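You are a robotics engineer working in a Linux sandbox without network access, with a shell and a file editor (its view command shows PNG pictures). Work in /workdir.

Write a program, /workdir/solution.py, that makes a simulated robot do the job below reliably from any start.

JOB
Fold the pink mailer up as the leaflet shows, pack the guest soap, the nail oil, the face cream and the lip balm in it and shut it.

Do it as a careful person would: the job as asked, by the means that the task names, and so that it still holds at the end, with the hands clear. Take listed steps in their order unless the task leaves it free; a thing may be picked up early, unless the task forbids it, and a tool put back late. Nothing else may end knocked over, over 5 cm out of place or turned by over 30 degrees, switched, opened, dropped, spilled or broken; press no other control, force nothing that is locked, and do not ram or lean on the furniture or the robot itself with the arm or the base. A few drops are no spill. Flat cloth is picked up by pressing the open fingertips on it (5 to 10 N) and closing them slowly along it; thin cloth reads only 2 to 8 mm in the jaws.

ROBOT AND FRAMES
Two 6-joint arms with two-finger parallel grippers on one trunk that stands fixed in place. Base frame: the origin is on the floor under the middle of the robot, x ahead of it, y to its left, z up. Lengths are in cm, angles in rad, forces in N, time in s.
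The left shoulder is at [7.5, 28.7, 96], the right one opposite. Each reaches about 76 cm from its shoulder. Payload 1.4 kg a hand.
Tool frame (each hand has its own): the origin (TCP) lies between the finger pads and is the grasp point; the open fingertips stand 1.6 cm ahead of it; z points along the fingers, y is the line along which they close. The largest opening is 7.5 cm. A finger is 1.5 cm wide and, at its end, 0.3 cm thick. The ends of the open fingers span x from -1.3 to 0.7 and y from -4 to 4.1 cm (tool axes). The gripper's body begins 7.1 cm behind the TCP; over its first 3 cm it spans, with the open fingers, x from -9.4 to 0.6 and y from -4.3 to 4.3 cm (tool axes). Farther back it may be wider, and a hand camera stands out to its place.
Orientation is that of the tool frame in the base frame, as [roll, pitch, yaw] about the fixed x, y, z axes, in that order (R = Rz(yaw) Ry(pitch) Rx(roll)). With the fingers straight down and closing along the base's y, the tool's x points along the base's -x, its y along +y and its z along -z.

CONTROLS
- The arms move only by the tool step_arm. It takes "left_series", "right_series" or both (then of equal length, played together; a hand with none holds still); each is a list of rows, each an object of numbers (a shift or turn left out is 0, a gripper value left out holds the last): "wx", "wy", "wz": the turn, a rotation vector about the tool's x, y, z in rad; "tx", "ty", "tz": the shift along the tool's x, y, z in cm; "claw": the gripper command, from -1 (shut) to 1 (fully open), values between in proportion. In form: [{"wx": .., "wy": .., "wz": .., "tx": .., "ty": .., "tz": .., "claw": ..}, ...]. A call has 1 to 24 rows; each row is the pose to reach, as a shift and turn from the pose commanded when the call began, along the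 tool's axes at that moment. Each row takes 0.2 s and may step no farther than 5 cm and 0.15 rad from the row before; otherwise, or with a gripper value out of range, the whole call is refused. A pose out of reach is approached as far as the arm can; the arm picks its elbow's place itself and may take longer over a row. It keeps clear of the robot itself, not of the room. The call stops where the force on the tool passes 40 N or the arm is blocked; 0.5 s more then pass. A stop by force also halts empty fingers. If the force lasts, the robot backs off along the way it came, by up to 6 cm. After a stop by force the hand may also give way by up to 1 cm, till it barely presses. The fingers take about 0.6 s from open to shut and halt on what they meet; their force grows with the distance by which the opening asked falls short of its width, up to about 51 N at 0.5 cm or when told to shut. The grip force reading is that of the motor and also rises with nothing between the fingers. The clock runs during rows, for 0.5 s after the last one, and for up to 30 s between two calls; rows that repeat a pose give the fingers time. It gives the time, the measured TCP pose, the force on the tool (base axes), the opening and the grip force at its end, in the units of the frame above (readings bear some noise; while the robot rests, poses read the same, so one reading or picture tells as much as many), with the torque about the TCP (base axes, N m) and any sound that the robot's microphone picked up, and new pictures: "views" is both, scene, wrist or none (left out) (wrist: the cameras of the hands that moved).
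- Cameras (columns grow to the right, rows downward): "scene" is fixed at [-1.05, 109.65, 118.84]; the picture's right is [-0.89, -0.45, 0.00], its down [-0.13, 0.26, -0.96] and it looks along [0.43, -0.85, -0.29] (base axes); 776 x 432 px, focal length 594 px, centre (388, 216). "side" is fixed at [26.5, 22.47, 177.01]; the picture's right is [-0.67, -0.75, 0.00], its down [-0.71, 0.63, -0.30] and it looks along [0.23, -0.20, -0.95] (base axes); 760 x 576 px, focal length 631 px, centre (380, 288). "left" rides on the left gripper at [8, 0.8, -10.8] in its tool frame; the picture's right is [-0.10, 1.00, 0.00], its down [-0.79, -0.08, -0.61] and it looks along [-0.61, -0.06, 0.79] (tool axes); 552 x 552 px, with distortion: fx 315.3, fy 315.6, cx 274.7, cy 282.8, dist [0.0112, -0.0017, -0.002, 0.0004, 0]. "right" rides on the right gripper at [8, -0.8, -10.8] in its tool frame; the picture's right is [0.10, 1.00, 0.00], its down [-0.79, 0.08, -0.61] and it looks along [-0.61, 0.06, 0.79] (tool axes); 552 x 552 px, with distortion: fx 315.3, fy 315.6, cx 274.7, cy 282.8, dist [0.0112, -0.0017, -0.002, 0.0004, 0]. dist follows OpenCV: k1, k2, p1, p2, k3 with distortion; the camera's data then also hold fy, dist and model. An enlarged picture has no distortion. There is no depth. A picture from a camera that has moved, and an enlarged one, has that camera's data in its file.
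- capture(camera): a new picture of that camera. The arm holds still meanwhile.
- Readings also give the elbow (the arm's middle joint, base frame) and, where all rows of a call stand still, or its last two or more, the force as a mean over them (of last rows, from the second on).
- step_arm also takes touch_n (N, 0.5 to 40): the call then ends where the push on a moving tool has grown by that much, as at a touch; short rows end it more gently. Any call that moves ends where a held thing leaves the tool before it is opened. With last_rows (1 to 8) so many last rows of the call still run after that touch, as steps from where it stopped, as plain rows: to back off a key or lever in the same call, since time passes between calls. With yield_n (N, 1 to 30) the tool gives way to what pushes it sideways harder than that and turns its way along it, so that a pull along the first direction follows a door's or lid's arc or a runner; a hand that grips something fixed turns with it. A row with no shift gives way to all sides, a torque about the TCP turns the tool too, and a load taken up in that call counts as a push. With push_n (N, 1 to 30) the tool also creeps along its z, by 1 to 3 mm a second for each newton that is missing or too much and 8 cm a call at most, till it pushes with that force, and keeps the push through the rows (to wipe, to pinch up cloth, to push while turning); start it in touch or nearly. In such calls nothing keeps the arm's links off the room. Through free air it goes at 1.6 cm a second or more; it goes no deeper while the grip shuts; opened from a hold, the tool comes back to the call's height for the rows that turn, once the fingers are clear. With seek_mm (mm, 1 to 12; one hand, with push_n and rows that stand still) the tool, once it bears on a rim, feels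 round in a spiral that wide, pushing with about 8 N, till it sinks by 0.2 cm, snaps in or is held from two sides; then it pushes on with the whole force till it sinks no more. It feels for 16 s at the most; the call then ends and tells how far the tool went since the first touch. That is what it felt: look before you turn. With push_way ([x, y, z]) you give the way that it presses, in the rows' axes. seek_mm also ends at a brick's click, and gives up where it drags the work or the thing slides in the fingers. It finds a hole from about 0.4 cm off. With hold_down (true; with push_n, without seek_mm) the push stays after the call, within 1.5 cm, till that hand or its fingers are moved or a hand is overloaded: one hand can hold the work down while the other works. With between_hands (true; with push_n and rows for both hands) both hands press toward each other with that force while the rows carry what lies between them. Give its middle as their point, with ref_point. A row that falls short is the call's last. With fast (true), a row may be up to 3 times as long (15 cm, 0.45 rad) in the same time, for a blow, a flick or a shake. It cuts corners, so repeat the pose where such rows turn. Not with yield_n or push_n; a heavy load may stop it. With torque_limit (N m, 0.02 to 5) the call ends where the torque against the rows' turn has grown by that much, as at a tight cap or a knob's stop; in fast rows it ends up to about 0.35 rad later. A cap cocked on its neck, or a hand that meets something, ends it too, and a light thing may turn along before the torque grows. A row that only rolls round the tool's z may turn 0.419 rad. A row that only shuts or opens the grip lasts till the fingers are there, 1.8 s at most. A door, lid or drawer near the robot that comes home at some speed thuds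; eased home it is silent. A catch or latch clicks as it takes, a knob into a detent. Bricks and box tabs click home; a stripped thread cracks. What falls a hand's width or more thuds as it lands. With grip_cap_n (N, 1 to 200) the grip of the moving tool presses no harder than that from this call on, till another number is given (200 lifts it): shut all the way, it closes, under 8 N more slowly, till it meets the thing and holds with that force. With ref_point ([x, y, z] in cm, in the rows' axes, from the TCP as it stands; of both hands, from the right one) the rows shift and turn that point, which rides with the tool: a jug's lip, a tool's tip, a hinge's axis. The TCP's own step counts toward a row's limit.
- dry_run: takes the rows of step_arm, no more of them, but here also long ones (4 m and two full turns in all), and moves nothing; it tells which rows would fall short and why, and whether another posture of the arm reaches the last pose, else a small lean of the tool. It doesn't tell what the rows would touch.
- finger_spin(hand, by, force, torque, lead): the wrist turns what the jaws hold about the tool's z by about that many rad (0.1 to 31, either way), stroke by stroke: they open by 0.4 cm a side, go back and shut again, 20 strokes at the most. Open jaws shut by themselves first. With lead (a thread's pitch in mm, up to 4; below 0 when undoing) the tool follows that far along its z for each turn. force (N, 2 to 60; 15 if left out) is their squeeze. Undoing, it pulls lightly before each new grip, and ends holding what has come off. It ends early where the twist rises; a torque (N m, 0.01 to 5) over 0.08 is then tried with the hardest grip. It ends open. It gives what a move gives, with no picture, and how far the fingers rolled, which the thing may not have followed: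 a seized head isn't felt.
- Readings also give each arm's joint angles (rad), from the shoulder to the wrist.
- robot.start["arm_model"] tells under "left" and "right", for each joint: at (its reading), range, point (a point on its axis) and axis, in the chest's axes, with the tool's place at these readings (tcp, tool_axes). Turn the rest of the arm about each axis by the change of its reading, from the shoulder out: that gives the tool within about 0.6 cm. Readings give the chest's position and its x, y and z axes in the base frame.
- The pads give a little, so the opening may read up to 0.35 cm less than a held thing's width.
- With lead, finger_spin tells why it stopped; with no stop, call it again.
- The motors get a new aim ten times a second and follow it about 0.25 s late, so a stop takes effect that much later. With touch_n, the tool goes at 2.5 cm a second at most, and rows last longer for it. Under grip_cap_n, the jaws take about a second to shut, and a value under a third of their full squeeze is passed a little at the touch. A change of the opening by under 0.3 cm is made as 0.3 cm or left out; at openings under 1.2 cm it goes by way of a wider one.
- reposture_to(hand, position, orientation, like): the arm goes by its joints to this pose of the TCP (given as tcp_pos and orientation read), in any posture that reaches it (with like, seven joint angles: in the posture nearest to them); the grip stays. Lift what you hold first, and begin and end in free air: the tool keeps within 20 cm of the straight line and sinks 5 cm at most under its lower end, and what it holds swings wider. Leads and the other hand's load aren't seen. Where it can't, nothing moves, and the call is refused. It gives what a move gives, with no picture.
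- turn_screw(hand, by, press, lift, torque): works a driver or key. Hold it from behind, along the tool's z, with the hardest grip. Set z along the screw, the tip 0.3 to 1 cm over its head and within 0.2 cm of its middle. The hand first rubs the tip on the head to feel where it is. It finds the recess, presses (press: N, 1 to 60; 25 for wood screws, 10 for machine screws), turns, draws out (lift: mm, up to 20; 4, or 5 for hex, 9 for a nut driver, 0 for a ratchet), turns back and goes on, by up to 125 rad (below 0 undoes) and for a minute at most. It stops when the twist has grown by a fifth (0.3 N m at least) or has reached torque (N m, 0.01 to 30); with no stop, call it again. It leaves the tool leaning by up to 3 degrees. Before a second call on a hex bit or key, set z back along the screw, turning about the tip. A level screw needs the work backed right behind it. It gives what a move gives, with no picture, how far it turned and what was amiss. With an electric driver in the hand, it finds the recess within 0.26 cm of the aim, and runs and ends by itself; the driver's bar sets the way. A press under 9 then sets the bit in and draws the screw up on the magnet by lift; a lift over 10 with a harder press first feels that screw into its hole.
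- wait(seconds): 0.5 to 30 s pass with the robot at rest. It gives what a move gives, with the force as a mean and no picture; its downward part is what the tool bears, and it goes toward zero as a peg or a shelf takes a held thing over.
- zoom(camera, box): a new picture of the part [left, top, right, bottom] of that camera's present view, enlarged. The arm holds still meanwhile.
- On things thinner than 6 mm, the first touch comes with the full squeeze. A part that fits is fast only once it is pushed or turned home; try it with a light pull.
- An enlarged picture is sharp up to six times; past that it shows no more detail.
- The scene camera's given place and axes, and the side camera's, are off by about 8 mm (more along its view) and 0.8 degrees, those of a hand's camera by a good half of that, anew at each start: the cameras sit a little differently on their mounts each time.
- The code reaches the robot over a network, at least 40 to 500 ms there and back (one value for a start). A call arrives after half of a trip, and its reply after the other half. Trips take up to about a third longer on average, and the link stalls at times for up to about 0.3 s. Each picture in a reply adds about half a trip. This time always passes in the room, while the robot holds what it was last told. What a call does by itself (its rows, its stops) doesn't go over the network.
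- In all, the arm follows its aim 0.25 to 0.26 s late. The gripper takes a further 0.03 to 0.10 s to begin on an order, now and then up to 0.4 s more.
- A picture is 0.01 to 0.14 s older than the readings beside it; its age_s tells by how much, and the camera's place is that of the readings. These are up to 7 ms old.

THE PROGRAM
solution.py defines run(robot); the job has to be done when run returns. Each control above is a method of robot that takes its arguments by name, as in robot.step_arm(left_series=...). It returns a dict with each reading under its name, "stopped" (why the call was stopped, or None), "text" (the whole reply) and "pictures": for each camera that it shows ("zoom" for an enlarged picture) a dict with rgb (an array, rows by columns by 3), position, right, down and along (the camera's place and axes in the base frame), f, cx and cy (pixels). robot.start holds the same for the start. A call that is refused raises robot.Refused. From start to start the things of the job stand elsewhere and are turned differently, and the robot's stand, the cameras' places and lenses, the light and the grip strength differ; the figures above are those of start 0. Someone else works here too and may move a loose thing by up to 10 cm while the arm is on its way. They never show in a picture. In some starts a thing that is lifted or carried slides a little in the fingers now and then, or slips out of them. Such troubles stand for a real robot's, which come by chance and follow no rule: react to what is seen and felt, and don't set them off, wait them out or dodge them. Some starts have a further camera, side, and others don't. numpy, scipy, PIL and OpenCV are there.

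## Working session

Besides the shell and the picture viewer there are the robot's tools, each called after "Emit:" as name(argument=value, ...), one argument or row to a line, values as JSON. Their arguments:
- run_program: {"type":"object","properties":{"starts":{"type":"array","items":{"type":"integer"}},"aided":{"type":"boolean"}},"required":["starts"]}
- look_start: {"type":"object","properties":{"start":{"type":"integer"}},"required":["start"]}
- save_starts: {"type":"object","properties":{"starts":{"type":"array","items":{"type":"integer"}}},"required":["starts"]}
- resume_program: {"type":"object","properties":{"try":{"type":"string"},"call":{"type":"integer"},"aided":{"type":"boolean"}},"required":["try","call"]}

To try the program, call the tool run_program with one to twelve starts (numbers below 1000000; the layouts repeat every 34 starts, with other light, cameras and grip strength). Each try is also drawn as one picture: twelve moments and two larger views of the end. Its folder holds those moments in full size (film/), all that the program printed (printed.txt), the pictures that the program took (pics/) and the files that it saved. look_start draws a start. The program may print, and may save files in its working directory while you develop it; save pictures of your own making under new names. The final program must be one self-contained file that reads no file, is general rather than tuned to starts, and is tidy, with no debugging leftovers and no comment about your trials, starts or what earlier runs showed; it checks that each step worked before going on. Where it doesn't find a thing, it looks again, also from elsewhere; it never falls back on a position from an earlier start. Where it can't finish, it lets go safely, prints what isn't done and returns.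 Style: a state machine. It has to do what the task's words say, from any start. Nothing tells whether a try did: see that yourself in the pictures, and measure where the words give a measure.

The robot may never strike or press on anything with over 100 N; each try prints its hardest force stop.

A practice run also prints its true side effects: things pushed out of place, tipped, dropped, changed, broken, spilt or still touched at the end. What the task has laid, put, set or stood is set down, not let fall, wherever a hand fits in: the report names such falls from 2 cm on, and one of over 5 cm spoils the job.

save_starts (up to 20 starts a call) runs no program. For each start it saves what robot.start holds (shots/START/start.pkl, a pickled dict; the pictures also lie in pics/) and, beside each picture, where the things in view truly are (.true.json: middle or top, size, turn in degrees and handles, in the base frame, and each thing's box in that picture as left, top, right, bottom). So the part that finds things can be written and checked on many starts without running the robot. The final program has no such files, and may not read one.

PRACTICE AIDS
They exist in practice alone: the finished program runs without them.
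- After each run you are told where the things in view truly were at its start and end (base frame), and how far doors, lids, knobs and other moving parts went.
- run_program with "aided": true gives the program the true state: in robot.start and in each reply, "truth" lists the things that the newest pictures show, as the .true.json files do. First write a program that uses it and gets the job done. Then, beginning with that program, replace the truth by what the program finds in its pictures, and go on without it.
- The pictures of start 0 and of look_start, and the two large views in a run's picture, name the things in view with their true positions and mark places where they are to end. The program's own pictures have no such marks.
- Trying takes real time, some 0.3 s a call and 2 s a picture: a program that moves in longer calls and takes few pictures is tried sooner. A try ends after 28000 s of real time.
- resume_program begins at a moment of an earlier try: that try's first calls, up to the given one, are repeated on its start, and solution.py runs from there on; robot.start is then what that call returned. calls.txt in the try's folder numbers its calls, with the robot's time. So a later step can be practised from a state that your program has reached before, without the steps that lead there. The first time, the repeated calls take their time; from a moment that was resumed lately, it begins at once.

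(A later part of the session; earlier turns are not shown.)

```bash
cd /workdir && cat src/f_strokes.py src/g_plan.py
```

```text
# ---------------------------------------------------------------- strokes

CREASE_MOMENT = 0.6  # N cm for each cm of a crease that gives way


def hand_pose(at, heading=0, lean=0, pitch=0, twist=0, outer=0):
    """The tool poses that put the fingertips at a point; angles are in degrees.

    The heading (from v) tells which way is outward. The hand leans that way, pitches in the plane of its
    fingers and twists about its own axis. The point lies `outer` cm outward of the middle between the tips.
    """
    corner = 0.6 * np.abs(np.sin(pitch * DEG))
    return (shift(*np.transpose(at)) @ turn(EZ, heading * DEG) @ turn(EX, -lean * DEG) @ shift(0, -outer, corner)
            @ turn(EY, pitch * DEG) @ shift(z=TIP) @ turn(EZ, twist * DEG) @ DOWN)


def spot(u, v, z):
    return np.column_stack(np.broadcast_arrays(u, v, z))


def steps(first, last, most):
    """Evenly spaced values after the first, up to the last."""
    return np.linspace(first, last, int(np.ceil(abs(last - first) / most)) + 1)[1:]


def outward(name):
    """The direction in the flat blank that leads away from a panel's crease."""
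    return np.cross(EZ, CREASE_AXIS[NAMES.index(name)])


def heading_of(direction):
    return np.arctan2(-direction[0], direction[1]) / DEG


def rest_angle(angle, dwell=0.0):
    """Where a crease springs back to after it was held at an angle for so long."""
    return (0.66 - 0.12 * np.exp(-dwell / 7)) * (angle - 12)


def card_gaps(mailer, poses, openings, touched=(), behind=0.0):
    """How far hands stay from the card, but for fingertips on the touched panels; gaps near the tips count for more."""
    back, radii = BEHIND_TIP[:len(HAND_BALLS)], HAND_BALLS[:, 3]
    balls = hand_balls(mailer.pose @ poses, openings)
    distance = np.minimum(mailer.distance(balls, [name for name in NAMES if name not in touched]),
                          np.where(back > behind, mailer.distance(balls, touched), np.inf))
    return ((distance - radii) * np.clip(7 / back, 1, 3)).min(-1)


@dataclasses.dataclass
class Key:
    """A moment of a stroke: the mailer's shape, and pose, opening and push for each of the stroke's ways."""
    shape: Mailer
    pose: np.ndarray = None
    opening: np.ndarray = 0.0
    force: np.ndarray = 0.0
    touched: tuple = ()
    behind: float = 4.5
    pace: float = 1.0
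    dwell: float = 0.0
    held: bool = True


class Stroke:
    """Many ways for a hand to make one stroke on the mailer, while the other hand may hold it down."""

    def __init__(self, mailer, random, count, **first):
        self.mailer, self.random, self.count = mailer, random, count
        self.hold_area = ((-11, -21), (22, 21))
        self.overhanging = False
        self.latest, self.keys = Key(mailer, **first), []
        self.gaps, self.costs = np.full(count, 9.0), np.zeros(count)

    def between(self, low, high):
        return self.random.uniform(low, high, self.count)

    def either(self, *values):
        return self.random.choice(values, self.count)

    def add(self, **changes):
        key = self.latest = dataclasses.replace(self.latest, **{'dwell': 0.0, **changes})
        key.opening, key.force = np.broadcast_to(key.opening, self.count), np.broadcast_to(key.force, (self.count, 3))
        self.keys.append(key)
        clear = self.gaps > 0
        gaps = card_gaps(key.shape, key.pose[clear], key.opening[clear], key.touched, key.behind)
        self.gaps[clear] = np.minimum(self.gaps[clear], gaps)

    def leg(self, way, k):
        """The poses, openings and forces of the rows that lead to key k."""
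        last, key = self.keys[k - 1:k + 1]
        begin, end = last.pose[way] @ shift(z=TIP), key.pose[way] @ shift(z=TIP)
        move = as_six(inv(begin) @ end)
        size = max(np.linalg.norm(move[:3]), np.linalg.norm(move[3:]) / 0.1, abs(key.opening[way] - last.opening[way]) / 1.2,
                   np.linalg.norm(key.force[way] - last.force[way]) / 2.5, 0.01)
        count = [np.ceil(size / key.pace)]
        return (np.array([begin @ nudge(six) @ shift(z=-TIP) for six in subdivided([0 * move, move], count)]),
                subdivided([last.opening[way], key.opening[way]], count), subdivided([last.force[way], key.force[way]], count))


class Hook(Stroke):
    """The pad of the outer finger catches the edge of a panel and takes it along as a level crease folds."""

    def __init__(self, mailer, random, crease, length, leans, count=600):
        super().__init__(mailer, random, count)
        self.crease, self.length = crease, length
        self.lean, self.pitch, self.twist = self.between(*leans), self.between(-50, 50), self.either(0, 180)
        self.costs += np.abs(self.pitch) / 150

    def catch(self, panel, edge, away, depth, lying='base'):
        """Comes down outside these points of the panel's edge, which faces that way in the flat blank."""
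        self.panel, self.edge, self.away, self.depth, self.lying = panel, edge, away, depth, lying
        self.latest.touched = (panel,)
        self.move(self.mailer[self.crease], 0, gap=depth, raised=depth + 2)
        self.move(self.mailer[self.crease], 0, gap=depth)
        self.move(self.mailer[self.crease], 0, pace=0.6)

    def move(self, angle, push=1.0, gap=0.0, raised=0.0, lift=1.0, **changes):
        shape = self.mailer.changed({self.crease: angle}, lying=self.lying)
        opening = np.interp(angle, [15, 50], [WIDE, 2.5])
        frame = shape.frame(self.panel)
        along, normal = frame[:3, :3] @ self.away, frame[:3, 2]
        rise = np.arctan2(along[2], along @ self.away)
        slope = np.maximum((90 - self.lean) * DEG, rise)[:, None]
        tip = (apply(frame, self.edge) - self.depth * (np.cos(slope) * self.away + np.sin(slope) * EZ)
               - CARD / 2 * normal + gap * self.away + raised * EZ)
        bending = CREASE_MOMENT * self.length / ((self.edge - CREASE_AT[NAMES.index(self.crease)]) @ self.away)[:, None]
        gripping = (2.2 + bending / 2) * np.clip((slope - rise) / DEG / 55 - 0.35, 0, 1)
        pose = hand_pose(tip, heading_of(self.away), self.lean, self.pitch, self.twist, opening / 2)
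        self.add(**{'shape': shape, **changes}, pose=pose, opening=opening, force=push * (lift * bending * normal - gripping * along))

    def fold(self, angle, dwell):
        """Folds the crease to an angle, and goes back with it till it is at rest."""
        start = self.mailer[self.crease]
        rest = max(rest_angle(angle, dwell), start)
        self.move(start, lift=0)
        for now in steps(start, angle, 17):
            self.move(now, pace=0.35 if now < 20 else 0.7, dwell=dwell * (now == angle))
        for now in steps(angle, rest, 25):
            self.move(now, (now - rest) / (angle - rest), pace=1.0)
        return rest

    def leave(self, rest):
        self.move(rest, 0, gap=2.0)
        self.move(rest, 0, gap=2.5, raised=self.depth + 2.5, pace=1.5)
        return self


def at_front_edge(mailer, random, crease, lying='base'):
    flat = mailer['front'] < 20
    stroke = Hook(mailer, random, crease, 18, (13, 25) if flat else (-10, 35))
    stroke.overhanging = flat
    edge = spot(-11.43, stroke.between(2.8, 7.3) * stroke.either(-1, 1), 0)
    stroke.catch('front', edge, -EX, 1.3, lying)
    return stroke


def turning_page(mailer, random, angle):
    """With the lid held down, the overhanging front is lifted like a page, which breaks the back crease."""
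    stroke = at_front_edge(mailer, random, 'back', 'back')
    stroke.hold_area = ((7, -12), (14.5, 12))
    rest = stroke.fold(angle, 6)
    stroke.move(rest - 5, 0)
    for now in (rest / 2, 0):
        stroke.move(now, 0, gap=1.3, held=False, touched=('front', 'base'))
    stroke.move(0, 0, gap=1.3, raised=4, shape=mailer.changed({'back': rest}))
    return stroke


def raising_front(mailer, random, angle, dwell):
    stroke = at_front_edge(mailer, random, 'front')
    if mailer['front'] < 50:
        stroke.hold_area = ((0, -7), (3.3, 7))
    return stroke.leave(stroke.fold(angle, dwell))


def raising_back(mailer, random, side, angle, dwell):
    """The back wall is folded by way of a wing of the lid, whose creases are still stiff."""
    stroke = Hook(mailer, random, 'back', 18, (15 - min(mailer['back'], 60), 45), 1500)
    share = stroke.between(0.45, 0.7)
    stroke.catch(f'{side} wing', spot(21.65 - 1.72 * share, SIDE[side] * (8.2 + 4.87 * share), 0), EX, 2.4)
    return stroke.leave(stroke.fold(angle, dwell))


class Pinch(Stroke):
    """The fingers take a panel by its faces and move with it."""

    def take(self, panel, at, away, pitches, depth, opening=3.5):
        self.panel, self.away, self.depth = panel, away, depth
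        self.pitch = self.between(*pitches)
        self.grip = hand_pose(at - depth * away, heading_of(away), 90, self.pitch, self.either(0, 180))
        self.move(self.mailer, depth + 2.5, opening=opening, touched=(panel,), behind=depth + 3)
        self.move(self.mailer)
        self.add(opening=0.0, dwell=0.4)

    def move(self, shape, drawn=0.0, **changes):
        self.add(shape=shape, pose=shape.frame(self.panel) @ shift(*drawn * self.away) @ self.grip, **changes)

    def leave(self):
        self.add(opening=self.keys[0].opening, force=0.0, dwell=0.2, pace=1.0)
        self.move(self.latest.shape, self.depth + 2.5)
        return self


def taking_front(mailer, random, count=100):
    stroke = Pinch(mailer, random, count, held=False)
    stroke.take('front', spot(-11.43, stroke.between(-6, 6), 0), -EX, (-50, 50), 2.8)
    stroke.costs += np.abs(stroke.pitch) / 150
    return stroke


def tilting(mailer, random, side, angle):
    """The mailer is tilted onto a side flap, which the table so bends up."""
    stroke, name = taking_front(mailer, random, 500), f'{side} outer'
    rest = rest_angle(angle, 5)
    for now in np.r_[steps(0, angle, 15), steps(angle, 0, 15)]:
        stroke.move(mailer.changed({name: now}, lying=name), dwell=5 * (now == angle))
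    stroke.latest.shape = mailer.changed({name: rest})
    return stroke.leave()


def twisting_ear(mailer, random, side, angle, dwell):
    stroke, name = Pinch(mailer, random, 400), f'{side} front ear'
    stroke.take(name, spot(-11.0, SIDE[side] * stroke.between(11.8, 12.8), 0), -EX, (-45, 45), 2.0, 3.0)
    upright = mailer.changed({'front': min(mailer['front'], 88)})
    for now in steps(mailer[name], angle, 20):
        stroke.move(upright.changed({name: now}), dwell=dwell * (now == angle), touched=(name, 'front'))
    for now in steps(angle, rest_angle(angle, dwell), 20):
        stroke.move(upright.changed({name: now}))
    return stroke.leave()


def pushing(mailer, random, name, radius, along, angle, dwell):
    """The tip of the shut fingers pushes a panel to an angle and lets it spring back."""
    stroke = Stroke(mailer, random, 30000, touched=(name,), behind=1.5)
    along, start = stroke.between(*along), mailer[name]
    way = np.sign(angle - start)
    rest = max(rest_angle(angle, dwell), start) if way > 0 else start
    first = np.array([stroke.between(-80, 80), stroke.between(-80, 80), stroke.between(-180, 180)])
    change = random.normal(0, abs(angle - start) / 4, first.shape)
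    stroke.costs += np.linalg.norm(change, axis=0) / 400

    def move(now, push=0.0, gap=0.0, drawn=0.0, **changes):
        lean, pitch, twist = first + change * (now - start) / (angle - start)
        pose = turn(EX, -lean * DEG) @ turn(EY, pitch * DEG) @ turn(EZ, twist * DEG)
        middle = mailer.by_crease(name, along, radius, now, -CARD / 2)
        normal = (mailer.by_crease(name, along, radius, now, way - CARD / 2) - middle)[0]
        offset = gap + CARD / 2 + np.abs(normal @ pose[:, :3, :3]) @ [0.6, 0.3, 0]
        stroke.add(shape=mailer.changed({name: now}), force=-normal * push, **changes,
                   pose=shift(*(middle + np.outer(offset, normal)).T) @ pose @ shift(z=TIP + drawn) @ DOWN)

    move(start, gap=1.2, drawn=5)
    move(start, gap=1.2)
    for now in np.r_[start, steps(start, angle, 20)]:
        move(now, 0.8, pace=0.6, dwell=dwell * (now == angle))
    for now in steps(angle, rest, 25):
        move(now, pace=0.7)
    move(rest, gap=1.2)
    move(rest, gap=1.2, drawn=5, pace=1.2)
    return stroke


def rolling_side(mailer, random, side):
    """The inner finger pushes a side flap up and over the ears, then both fingers squeeze the double wall."""
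    names = [f'{side} {part}' for part in ('outer', 'top', 'inner')]
    stroke = Stroke(mailer, random, 600, touched=names)
    stroke.hold_area = ((-5, -7.5), (5, 7.5))
    u, pitch, twist, slant = stroke.between(-1, 1.5), stroke.between(-45, 45), stroke.either(0, 180), stroke.between(15, 40)

    def move(angles, at, lean, opening, **changes):
        pose = hand_pose(spot(u, SIDE[side] * at.real, at.imag), heading_of(SIDE[side] * EY), lean, pitch, twist, -opening / 2)
        stroke.add(shape=mailer.changed(zip(names, angles)), pose=pose, opening=opening, **changes)

    start = [mailer[name] for name in names]
    for k, now in enumerate(np.r_[start[0], steps(start[0], 90, 15)]):
        angles = [now, *start[1:]]
        edge = mailer.changed({names[0]: now}).frame(names[2]) @ [0, SIDE[side] * 21.37, 0, 1]
        slope = np.maximum(102 - slant, sum(angles)) * DEG
        tip = complex(abs(edge[1]), edge[2]) - (2.0 + 0.45j) * np.exp(1j * slope)
        if k == 0:
            move(angles, tip + 2.5 + 4j, slant, 0.0)
            move(angles, tip + 2.0, slant, 0.0)
        move(angles, tip, slant, np.interp(now, [45, 90], [0, 5]), pace=0.8)
    move((90, 45, 0), 6.4 + 8.9j, 20, 5.0, pace=0.5)
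    move((90, 90, 0), 5.3 + 6.3j, 20, 5.0)
    move((90, 90, 25), 5.2 + 4.6j, 10, 5.0)
    move((90, 90, 45), 5.6 + 3.2j, 0, 4.6)
    move((90, 90, 70), 7.0 + 2.2j, 0, 3.0)
    move((90, 90, 90), 8.45 + 1.9j, 0, 1.05)
    move((90, 90, 90), 8.98 + 1.9j, 0, 0.0, dwell=2)
    move((90, 90, 90), 7.0 + 1.9j, 0, 4.0, pace=1.0)
    move((90, 90, 90), 7.0 + 8.5j, 0, 4.0)
    return stroke


# ---------------------------------------------------------------- planning

HOLD_FORCE = np.array([0, 0, -17.0])
HOLD_TWIST = 10.0  # N cm that a hold bears for each cm between its fingers


def worth(margins):
    """Rates margins that are scaled so that 1 is plenty; any that is used up rules a choice out."""
    margins = np.nan_to_num(np.array(np.broadcast_arrays(*margins)), nan=-1.0)
    return np.where(margins.min(0) > 0, -(np.maximum(1 - margins, 0)**2).sum(0), -np.inf)


@dataclasses.dataclass
class Plan:
    """A hand and a way for a stroke, and the pose and opening with which the other hand holds the card down."""
    score: float
    place: np.ndarray
    hand: str
    way: int
    hold: tuple


class Planner:
    """Chooses among the ways of one stroke, wherever the mailer lies."""

    def __init__(self, rig, stroke):
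        self.rig, self.stroke, self.held = rig, stroke, stroke.keys[0].held
        merits = worth([stroke.gaps / 1.2]) - stroke.costs
        self.ways = np.argsort(-merits)[:min(np.isfinite(merits).sum(), 3000)]
        self.merits = merits[self.ways]
        self.poses, self.openings, self.forces = (
            np.stack([getattr(key, part)[self.ways] for key in stroke.keys], 1) for part in ('pose', 'opening', 'force'))
        holds = []
        while self.held and len(holds) < 30 and sum(len(found[0]) for found in holds) < 3000:
            holds.append(self._some_holds())
        self.holds = [np.concatenate(part) for part in zip(*holds)]

    def _some_holds(self, count=6000):
        """Poses and openings with both fingertips on card that stays flat, and the hand's gaps to what moves."""
        shapes = sorted((key.shape for key in self.stroke.keys if key.held), key=lambda shape: -shape.angles.sum())
        flat = np.flatnonzero(np.all([shape.frames()[:, 2, 2] > np.cos(8 * DEG) for shape in shapes], 0))
        low, high = self.stroke.hold_area
        u, v, heading, pitch, openings = self.rig.random.uniform([*low, -180, -56, 2], [*high, 180, 30, 7], (count, 5)).T
        poses, gaps = hand_pose(spot(u, v, CARD), heading, 0, pitch), np.full(count, 9.0)
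        for x, y in itertools.product((-1, 1), (-1j, 1j)):
            corner = u + 1j * v + (x + y * (openings / 2 + 0.7)) * np.exp(1j * heading * DEG)
            gaps[~np.isin(panel_at(np.c_[corner.real, corner.imag]), flat)] = 0
        for shape in shapes[::2] + shapes[-1:]:
            clear = gaps > 0.3
            gaps[clear] = np.minimum(gaps[clear], card_gaps(shape, poses[clear], openings[clear], np.array(NAMES)[flat], 6))
        return poses[gaps > 0.3], openings[gaps > 0.3], gaps[gaps > 0.3]

    def room_gaps(self, balls):
        """Gaps to the room and the robot; the fingers may touch the bare table."""
        gaps = self.rig.room.gaps(balls)
        touching = (gaps >= balls[..., 2] - BALL_RADII - TABLE - 0.01) & (gaps > -0.1) & (BEHIND_TIP < 6)
        return np.minimum(np.where(touching, 9.0, gaps).min(-1), body_gap(balls))

    def _workers(self, hand, place, most):
        """The best ways for a hand on its own: their scores, numbers and balls."""
        model, count = self.rig.arms[hand].model, len(self.stroke.keys)
        left = np.arange(len(self.ways))
        for key in (0, -1, count // 3, 2 * count // 3):
            left = left[ease(model.joints(on_table(place) @ self.poses[left, key])) > 0.04]
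        q = model.joints(on_table(place) @ self.poses[left[:20 * most]])
        room = ease(q).min(1)
        rows = np.flatnonzero((room > 0.03) & (np.abs(np.diff(q, axis=1)).max((1, 2)) < 1.5))
        balls = arm_balls(model, q[rows], self.openings[left[rows]])
        scores = worth([room[rows] / 0.2, self.room_gaps(balls).min(1) / 1.5]) + self.merits[left[rows]]
        return [(scores[k], left[rows[k]], balls[k]) for k in np.argsort(-scores)[:most] if np.isfinite(scores[k])]

    def _holders(self, hand, place, most):
        """Holds that a hand can take on its own: their scores, numbers and balls."""
        model, (poses, openings, gaps) = self.rig.arms[hand].model, self.holds
        off_base = np.maximum(np.abs(poses[:, :2, 3]) - [HALF_DEPTH, HALF_WIDTH], 0).max(1)
        poses = on_table(place) @ poses
        room = ease(model.joints(shift(z=-3) @ poses), 0.6)
        rows = np.flatnonzero((room > 0.02) & (self.rig.room.depth[grid_cells(poses[:, :3, 3])] > 1 + openings / 2))
        rows = rows[np.argsort(-np.minimum(room[rows], 0.2), kind='stable')[:most]]
        q = model.joints(poses[rows])
        balls, room = arm_balls(model, q, openings[rows]), np.fmin(room[rows], joint_room(q + yielding(hand, q, HOLD_FORCE)))
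        return worth([room / 0.2, self.room_gaps(balls) / 1.5, gaps[rows] / 2.0]) - off_base[rows] / 80, rows, balls

    def plan(self, place, effort=12):
        """The best plan with the mailer at a place, or None."""
        best = None
        for hand in SIDE:
            workers = self._workers(hand, place, effort)
            if workers and self.held:
                hold_scores, holds, hold_balls = self._holders(OTHER[hand], place, 25 * effort)
                poses, openings = self.holds[0][holds], self.holds[1][holds]
                if not np.isfinite(hold_scores).any():
                    continue
            for score, row, balls in workers:
                hold = None
                if best is not None and score < best.score:
                    break
                if self.held:
                    levers = self.poses[row, :, :3, 3] - poses[:, None, :3, 3]
                    strain = np.abs(np.cross(levers, self.forces[row])[..., 2]).max(1) / (HOLD_TWIST * openings)
                    scores = hold_scores + worth([(1 - strain) / 0.7])
                    scores[gap_between(hold_balls, balls[len(balls) // 2]) < 1.5] = -np.inf
                    free = np.isfinite(scores)
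                    scores[free] += worth([(gap_between(hold_balls[free], balls) - 1.5) / 3])
                    score, hold = score + scores.max(), (poses[scores.argmax()], openings[scores.argmax()])
                if np.isfinite(score) and (best is None or score > best.score):
                    best = Plan(score, place, hand, self.ways[row], hold)
        return best

    def other_places(self, wanted=15):
        """Plans with the mailer moved to where there is room for it, the best first."""
        mailer, random, room = self.stroke.mailer, self.rig.random, self.rig.room
        places = random.uniform([24, -4, -130 * DEG], [54, 36, 150 * DEG], (200000 if self.stroke.overhanging else 5000, 3))
        if self.stroke.overhanging:
            depths = room.depth[grid_cells(apply(on_table(places), spot(-11.43, [-6, 6], 0)))].min(1)
            places = places[(depths < -2) & (depths > -5) & (np.abs(places[:, 2]) < 50 * DEG)]
        places = places[room.conflicts(mailer, places, 3, 1.0) == 0]
        costs = (np.abs(places[:, 2] - mailer.place[2]) / 5 + np.abs(places[:, 2] - 20 * DEG) / 8
                 + np.linalg.norm(places[:, :2] - mailer.place[:2], axis=1) / 150
                 + np.linalg.norm(places[:, :2] - [34, 4], axis=1) / 80)
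        plans = []
        for k in np.argsort(costs + random.uniform(0, 0.3, len(costs)))[:900]:
            plan = self.plan(places[k], 4)
            if plan is not None:
                plans.append((plan.score - costs[k], plan))
                if sum(plan.score > -0.6 for _, plan in plans) + len(plans) / 5 > wanted:
                    break
        return [plan for _, plan in sorted(plans, key=lambda entry: -entry[0])]
```

```bash
cd /workdir && cat src/h_bench.py src/d_room.py
```

```text
# ---------------------------------------------------------------- working on the mailer

PARKED = {'left': np.array([-0.7, -0.25, 1.7, 1.3, np.pi / 2, 0]), 'right': np.array([-0.2, -0.25, 1.7, 1.3, np.pi / 2, 0])}


class Bench:
    """Carries out strokes on the mailer and keeps track of it."""

    def __init__(self, rig):
        self.rig = rig
        self.mailer = None
        self.holder = self.held = None

    def follow(self, hand, poses, openings, forces=(0, 0, 0)):
        q = self.rig.arms[hand].model.joints(poses)
        self.rig.play({hand: np.c_[q + yielding(hand, q, forces), np.broadcast_to(openings, len(q))]})

    def approach(self, hand, poses, openings, park=True):
        """Brings a hand to the first of these poses, with the other hand out of the way of them all."""
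        arm, other = self.rig.arms[hand], self.rig.arms[OTHER[hand]]
        q = arm.model.joints(poses)
        if self.holder == hand:
            self.let_go()
        if park and self.holder is None and gap_between(arm_balls(arm.model, q, openings), other.balls()).min() < 6:
            self.rig.travel(other.hand, PARKED[other.hand], mailer=self.mailer)
        self.rig.travel(hand, q[0], np.ravel(openings)[0], self.mailer)

    def hold(self, hand, pose, opening):
        heights = np.r_[3.0, 2.0, 1.2, 0.6, 0.2, np.zeros(6)]
        poses = shift(z=heights) @ self.mailer.pose @ pose
        self.approach(hand, poses, opening)
        self.holder, self.held = hand, poses[-1]
        self.follow(hand, poses, opening, np.clip(np.arange(-4, 7) / 6, 0, 1)[:, None] * HOLD_FORCE)

    def let_go(self):
        if self.holder is not None:
            arm, self.holder = self.rig.arms[self.holder], None
            self.follow(arm.hand, shift(z=[0, 0, 0, 0.5, 1.5, 3]) @ self.held, arm.opening,
                        np.outer([0.6, 0.3, 0, 0, 0, 0], HOLD_FORCE))

    def make(self, stroke, plan):
        self.let_go()
        if plan.hold is not None:
            self.hold(OTHER[plan.hand], *plan.hold)
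        self.approach(plan.hand, self.mailer.pose @ np.array([key.pose[plan.way] for key in stroke.keys]),
                      np.array([key.opening[plan.way] for key in stroke.keys]))
        self.play(stroke, plan.hand, plan.way)

    def play(self, stroke, hand, way, first=1):
        """Goes through a stroke's keys, in as few calls as its pauses allow."""
        legs = []
        for k, key in list(enumerate(stroke.keys))[first:]:
            legs.append(stroke.leg(way, k))
            last = key is stroke.keys[-1]
            letting_go = not last and key.held and not stroke.keys[k + 1].held
            if last or letting_go or key.dwell:
                poses, openings, forces = map(np.concatenate, zip(*legs))
                self.follow(hand, self.mailer.pose @ poses, openings, forces @ self.mailer.pose[:3, :3].T)
                self.mailer, legs = key.shape.changed(place=self.mailer.place, lying=key.shape.lying), []
            if key.dwell >= 1:
                self.rig.wait(key.dwell - 0.5)
            if letting_go:
                self.let_go()
                self.rig.travel(OTHER[hand], PARKED[OTHER[hand]], mailer=self.mailer)

    def slide_paths(self, goal):
        """Series of places over which the mailer gets to a goal without meeting anything."""
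        room, start = self.rig.room, self.mailer.place
        allowed = room.conflicts(self.mailer, start)
        for attempt in range(200):
            stops = start + np.r_[0, np.sort(self.rig.random.random(2)), 1][:, None] * (goal - start)
            stops[1:3] += self.rig.random.normal([-5, 3, 0], [4, 6, 0.1], (2, 3)) * min(attempt / 30, 1)
            size = np.linalg.norm(np.diff(stops, axis=0) * [1, 1, 20], axis=1)
            path = subdivided(stops, np.ceil(size / 1.5))
            if (room.conflicts(self.mailer, path) <= (allowed + 2) * (np.arange(len(path)) < 3)).all():
                yield path

    def slides(self, goals):
        """Paths to the goals, best first, and then paths that go only part of the way."""
        for share, goal in itertools.product((1.0, 0.55, 0.3), goals[:6]):
            for path in itertools.islice(self.slide_paths(goal), 3):
                yield np.r_[[self.mailer.place], path[:int(np.ceil(share * len(path)))]]

    def carry(self, goals):
        """Takes the mailer by its front wall toward one of the goals."""
        self.let_go()
        stroke = taking_front(self.mailer, self.rig.random).leave()
        planner = Planner(self.rig, stroke)
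        for path in self.slides(goals):
            places, clear, grips = shift(z=0.3) @ on_table(path), planner.poses[:, :1], planner.poses[:, 2:3]
            poses = np.concatenate([places[0] @ clear, places[::3] @ grips, places[-1] @ clear], 1)
            choices = []
            for hand, arm in self.rig.arms.items():
                q = arm.model.joints(poses)
                gaps = planner.room_gaps(arm_balls(arm.model, q, 3.5)).min(1)
                scores = worth([ease(q).min(1) / 0.2, gaps / 1.5, 1.5 - np.abs(np.diff(q, axis=1)).max((1, 2))]) + planner.merits
                choices.append((scores.max(), hand, scores.argmax()))
            score, hand, row = max(choices)
            if np.isfinite(score):
                way, leaving, stroke.keys = planner.ways[row], stroke.keys[2:], stroke.keys[:3]
                self.approach(hand, poses[row], 3.5)
                self.play(stroke, hand, way)
                self.follow(hand, places @ grips[row], 0.0)
                self.mailer, stroke.keys = self.mailer.changed(place=path[-1]), leaving
                return self.play(stroke, hand, way)
        raise Trouble('the mailer cannot be carried to a better place')

    def _draggers(self, hand, path, count=300):
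        """Ways for shut fingertips to ride on the flat blank along a path: their scores, points, poses and balls."""
        rig, model = self.rig, self.rig.arms[hand].model
        points = rig.random.permutation(FACE_POINT[cdist(FACE_POINT, RIM_POINT[RIM_CUT]).min(1) > 2])[:count] + CARD * EZ
        points = points[self.mailer.distance(apply(self.mailer.pose, points)) < 0.3]
        tips = np.swapaxes(apply(on_table(path), points), 0, 1)
        bearing = np.arctan2(tips[..., 1] - 30 * SIDE[hand], tips[..., 0] - 6) / DEG
        pitch = rig.random.uniform(-25, 5, (len(points), 1)) - np.clip(np.hypot(tips[..., 1] - 30 * SIDE[hand], tips[..., 0] - 6).max(1, keepdims=True) - 44, 0, 8)
        poses = hand_pose(tips.reshape(-1, 3), bearing.ravel(), 0, np.broadcast_to(pitch, bearing.shape).ravel()).reshape(*bearing.shape, 4, 4)
        q = model.joints(poses)
        balls = arm_balls(model, q, 0.0)
        card = self.mailer.distance(apply(self.mailer.pose @ inv(on_table(path)), balls)) - BALL_RADII
        room = np.minimum(np.where(BEHIND_TIP < 6, 9, np.minimum(card, rig.room.gaps(balls))).min(-1), body_gap(balls)).min(1)
        scores = worth([ease(q, 0.7).min(1) / 0.2, room / 1.5, (rig.room.depth[grid_cells(tips)].min(1) - 1.5) / 2])
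        return [part[np.isfinite(scores)][:60] for part in (scores, points, poses, balls)]

    def drag(self, goals):
        """Both hands press lightly on the flat blank and slide it toward one of the goals."""
        self.let_go()
        for path in self.slides(goals):
            left, right = (self._draggers(hand, path) for hand in SIDE)
            scores = left[0][:, None] + right[0] + worth([(cdist(left[1], right[1]) - 12) / 12])
            for i, j in np.transpose(np.unravel_index(np.argsort(-scores, None), scores.shape))[:300]:
                if np.isfinite(scores[i, j]) and all(gap_between(a, b) > 3 for a, b in zip(left[3][i], right[3][j])):
                    self._slide({'left': left[2][i], 'right': right[2][j]})
                    self.mailer = self.mailer.changed(place=path[-1])
                    return
        raise Trouble('the blank cannot be slid to a better place')

    def _slide(self, tracks):
        paths = {}
        for hand, track in tracks.items():
            self.approach(hand, shift(z=3) @ track[:1], 0.0, park=hand == 'left')
            pull = 3.3 * unit(np.gradient(track[:, :3, 3], axis=0)) - 5 * EZ
            landing = shift(z=[2, 1.2, 0.6, 0.2, 0, 0, 0])
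            pressing = np.outer([0, 0, 0, 0, 0, 2.5, 5], -EZ)
            q = self.rig.arms[hand].model.joints(np.r_[landing @ track[0], track, landing[::-1] @ track[-1], [shift(z=3.5) @ track[-1]]])
            paths[hand] = np.c_[q + yielding(hand, q, np.r_[pressing, pull, pressing[::-1], [0 * EZ]]), np.zeros(len(q))]
        self.rig.play(paths)

    def perform(self, design, *details):
        """Makes a stroke, after moving the mailer if the hands cannot work well where it is."""
        for least in (-0.9, -1.2, -1.6, -np.inf, -np.inf):
            stroke = design(self.mailer, self.rig.random, *details)
            planner = Planner(self.rig, stroke)
            plan = planner.plan(self.mailer.place)
            if plan is None or plan.score < least:
                goals = [other.place for other in planner.other_places() if plan is None or other.score > plan.score + 0.4]
                if goals:
                    (self.carry if self.mailer['front'] > 45 else self.drag)(goals)
                    self.look()
                    continue
            if plan is not None:
                return self.make(stroke, plan)
        raise Trouble('the hands cannot get at the mailer')


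# ---------------------------------------------------------------- keeping clear

def _hand_balls():
    """Balls that cover a hand: x, y, z and radius in the tool frame, and the finger (-1, 0, 1) that carries each."""
    finger = ((0.15, 0.15, (0.45, -0.45)), (1.0, 0.25, (0.35, -1.1)), (2.0, 0.35, (0.25, -0.75, -1.75)),
              (3.0, 0.52, (0.1, -1.1, -2.3)), (4.0, 0.75, (-0.15, -1.5, -2.95)), (5.5, 1.1, (-0.5, -2.5, -4.5)),
              (7.0, 1.4, (-0.8, -3.2, -5.6, -8.0)))
    balls = [(x, side * radius, TIP - back, radius, side) for back, radius, xs in finger for x in xs for side in (-1, 1)]
    balls += [(x, y, -8.3, 1.5, 0) for x in (-1, -4.4, -7.8) for y in (-2.9, 0, 2.9)]
    balls += [(-4.4, 0, -12, 3.0, 0), (-4.4, 0, -16.6, 3.3, 0), (8.7, 0, -11.7, 1.7, 0), (5.5, 0, -11.5, 1.0, 0),
              (2.5, 0, -11.5, 1.0, 0)]
    return np.array(balls)


HAND_BALLS = _hand_balls()
WRIST_BALLS = np.array([(6.7, 0, -7.6, 3.7), (6.4, 0, -4.5, 3.2)])
FOREARM_BALLS = np.array([(25, 0, 5.7, 5.2), (20.5, 0, 5.8, 5.2), (15, 0, 5, 5.7), (9, 0, 4.5, 6.8), (2.5, 0, 4.5, 8.4),
                          (-0.5, 0, 0, 6.8)])
UPPER_BALLS = np.array([(0, 0, 0, 6), (0, 0, 7, 5), (0, 0, 13, 4.5), (0, 0, 19, 4.5)])
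BALL_RADII = np.r_[HAND_BALLS[:, 3], WRIST_BALLS[:, 3], FOREARM_BALLS[:, 3], UPPER_BALLS[:, 3]]
BEHIND_TIP = np.r_[TIP - HAND_BALLS[:, 2], [20] * len(WRIST_BALLS), [30] * len(FOREARM_BALLS), [60] * len(UPPER_BALLS)]


def hand_balls(pose, opening):
    return apply(pose, HAND_BALLS[:, :3] + np.asarray(opening, float)[..., None, None] / 2 * HAND_BALLS[:, 4:] * EY)


def arm_balls(model, q, opening):
    """The middles of the balls that cover an arm."""
    links = model.links(q)
    return np.concatenate([hand_balls(links[5], opening), apply(links[3], WRIST_BALLS[:, :3]),
                           apply(links[2], FOREARM_BALLS[:, :3]), apply(links[1], UPPER_BALLS[:, :3])], -2)


def _outer_balls():
    """Enough of the balls to tell how near two arms are."""
    middles, chosen = hand_balls(np.eye(4), WIDE), []
    for k in np.argsort(-HAND_BALLS[:, 3], kind='stable'):
        if all(np.linalg.norm(middles[k] - middles[j]) + HAND_BALLS[k, 3] - HAND_BALLS[j, 3] > 2.5 for j in chosen):
            chosen.append(k)
    return np.r_[chosen, 0, 1, len(HAND_BALLS):len(BALL_RADII)]


OUTER_BALLS = _outer_balls()


def gap_between(balls, others):
    """For each posture of one arm, its smallest gap to the other arm in any of its postures."""
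    balls, others, radii = balls[..., OUTER_BALLS, :], others[..., OUTER_BALLS, :].reshape(-1, 3), BALL_RADII[OUTER_BALLS]
    apart = np.unique(np.round(others / 1.5) @ [1e6, 1e3, 1] + np.resize(radii, len(others)) / 10, return_index=True)[1]
    distance = (cdist(balls.reshape(-1, 3), others[apart]) - radii[apart % len(radii)]).min(1)
    return (distance.reshape(balls.shape[:-1]) - radii).min(-1)


def body_gap(balls):
    """For each posture of an arm, its smallest gap to the robot's platform, its mast and its own upper arm."""
    x, y, z = np.moveaxis(balls, -1, 0)
    platform = np.hypot(np.maximum(x - 15.5, 0), np.maximum(np.abs(z - 86) - 4, 0))
    shoulder, upward = balls[..., -4:-3, :], unit(balls[..., -1:, :] - balls[..., -4:-3, :])
    along = np.clip(((balls - shoulder) * upward).sum(-1, keepdims=True), 0, UPPER_ARM)
    upper_arm = np.linalg.norm(balls - shoulder - along * upward, axis=-1) - 5.5
    return (np.minimum(np.hypot(x + 1, y) - 4, np.where(BEHIND_TIP < 30, np.minimum(platform, upper_arm), 99)) - BALL_RADII).min(-1)


def grid_cells(points):
    cell = np.clip(np.round(np.nan_to_num(points[..., :2]) - GRID[0, 0, :2]), 0, np.array(GRID.shape[:2]) - 1).astype(int)
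    return cell[..., 0], cell[..., 1]


class Room:
    """What stands on and around the table, as heights over its grid."""

    def __init__(self):
        self.free = np.zeros(GRID.shape[:2], bool)
        self.set_heights(np.where(GRID[..., 0] > 64, 30.0, 3.5))

    def set_heights(self, heights):
        self.heights = heights.astype(np.float32)
        self.near = np.array([cv2.dilate(self.heights, disc(radius)) for radius in range(11)])

    def gaps(self, balls):
        """How far each ball is above what lies under it."""
        under = self.near[(np.ceil(BALL_RADII + 0.6).astype(int), *grid_cells(balls))]
        return np.where(BEHIND_TIP > 30, np.inf, balls[..., 2] - BALL_RADII - TABLE - under)

    def conflicts(self, mailer, places, margin=2, overhang=4.0):
        """For each place, how many points of the mailer would meet something there or lack the table's support."""
        points = apply(on_table(places) @ inv(mailer.pose), mailer.points()[::5])
        base = apply(on_table(places), OUTLINES[0])
        meets = points[..., 2] < TABLE + 1.2 * self.near[(margin, *grid_cells(points))] - 1
        meets |= (points[..., 0] < 17) & (points[..., 2] > 81)
        return meets.sum(-1) + 20 * (self.depth[grid_cells(base)] < -overhang).sum(-1)

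    def survey(self, views, mailer):
        """Maps the bare table, its front edge and the board from views of the flat blank and its surroundings."""
        blank = panel_at(apply(inv(mailer.pose), GRID)) != 255
        beside = grown(blank, 2) & ~blank
        table, wood = np.zeros((2, *blank.shape))
        for view in views:
            red, blue, light = tints(view.rgb)
            even = ndimage.gaussian_gradient_magnitude(np.log(light), 1.2) < 0.018
            patches, count = ndimage.label(opened((np.abs(red) < 0.09) & (np.abs(blue) < 0.11) & even & ~view.hidden, 2))
            pixels = view.project(GRID)[0]
            patches = ndimage.map_coordinates(patches, [pixels[..., 1], pixels[..., 0]], order=0)
            table += (patches > 0) & (np.bincount(patches[beside], minlength=count + 1) > 8)[patches]
            wood += view.from_above(view.wood)
        rows = np.flatnonzero((table > 0).any(0))
        ys, nearest = GRID[0, rows, 1], GRID[(table[:, rows] > 0).argmax(0), 0, 0]
        slopes, starts = np.meshgrid(np.arange(-0.35, 0.35, 0.005), np.arange(12, 45, 0.25))
        behind = nearest - starts[..., None] - slopes[..., None] * ys
        best = ((np.abs(behind) < 0.7).sum(-1) - (behind < -1).sum(-1)).argmax()
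        self.depth = GRID[..., 0] - starts.flat[best] - slopes.flat[best] * GRID[..., 1] + 1.0
        self.free = ~grown(~grown((table > 0) | blank, 2), 2) & (self.depth > 0)
        self.free |= grown(self.free, 4) & (self.depth >= 0) & (self.depth < 5) & ~grown(opened((wood > 0.5) & (self.depth > 3), 2), 2)
        low = self.free | (self.depth < 28) | grown(ndimage.binary_fill_holes(grown(opened(wood > 0.5, 1), 1)), 3)
        heights = np.minimum(3.5 + 2 * ndimage.distance_transform_edt(~low), 30)
        self.set_heights(np.where(self.depth < 0, -5, np.where(self.free, 0, heights)))
```

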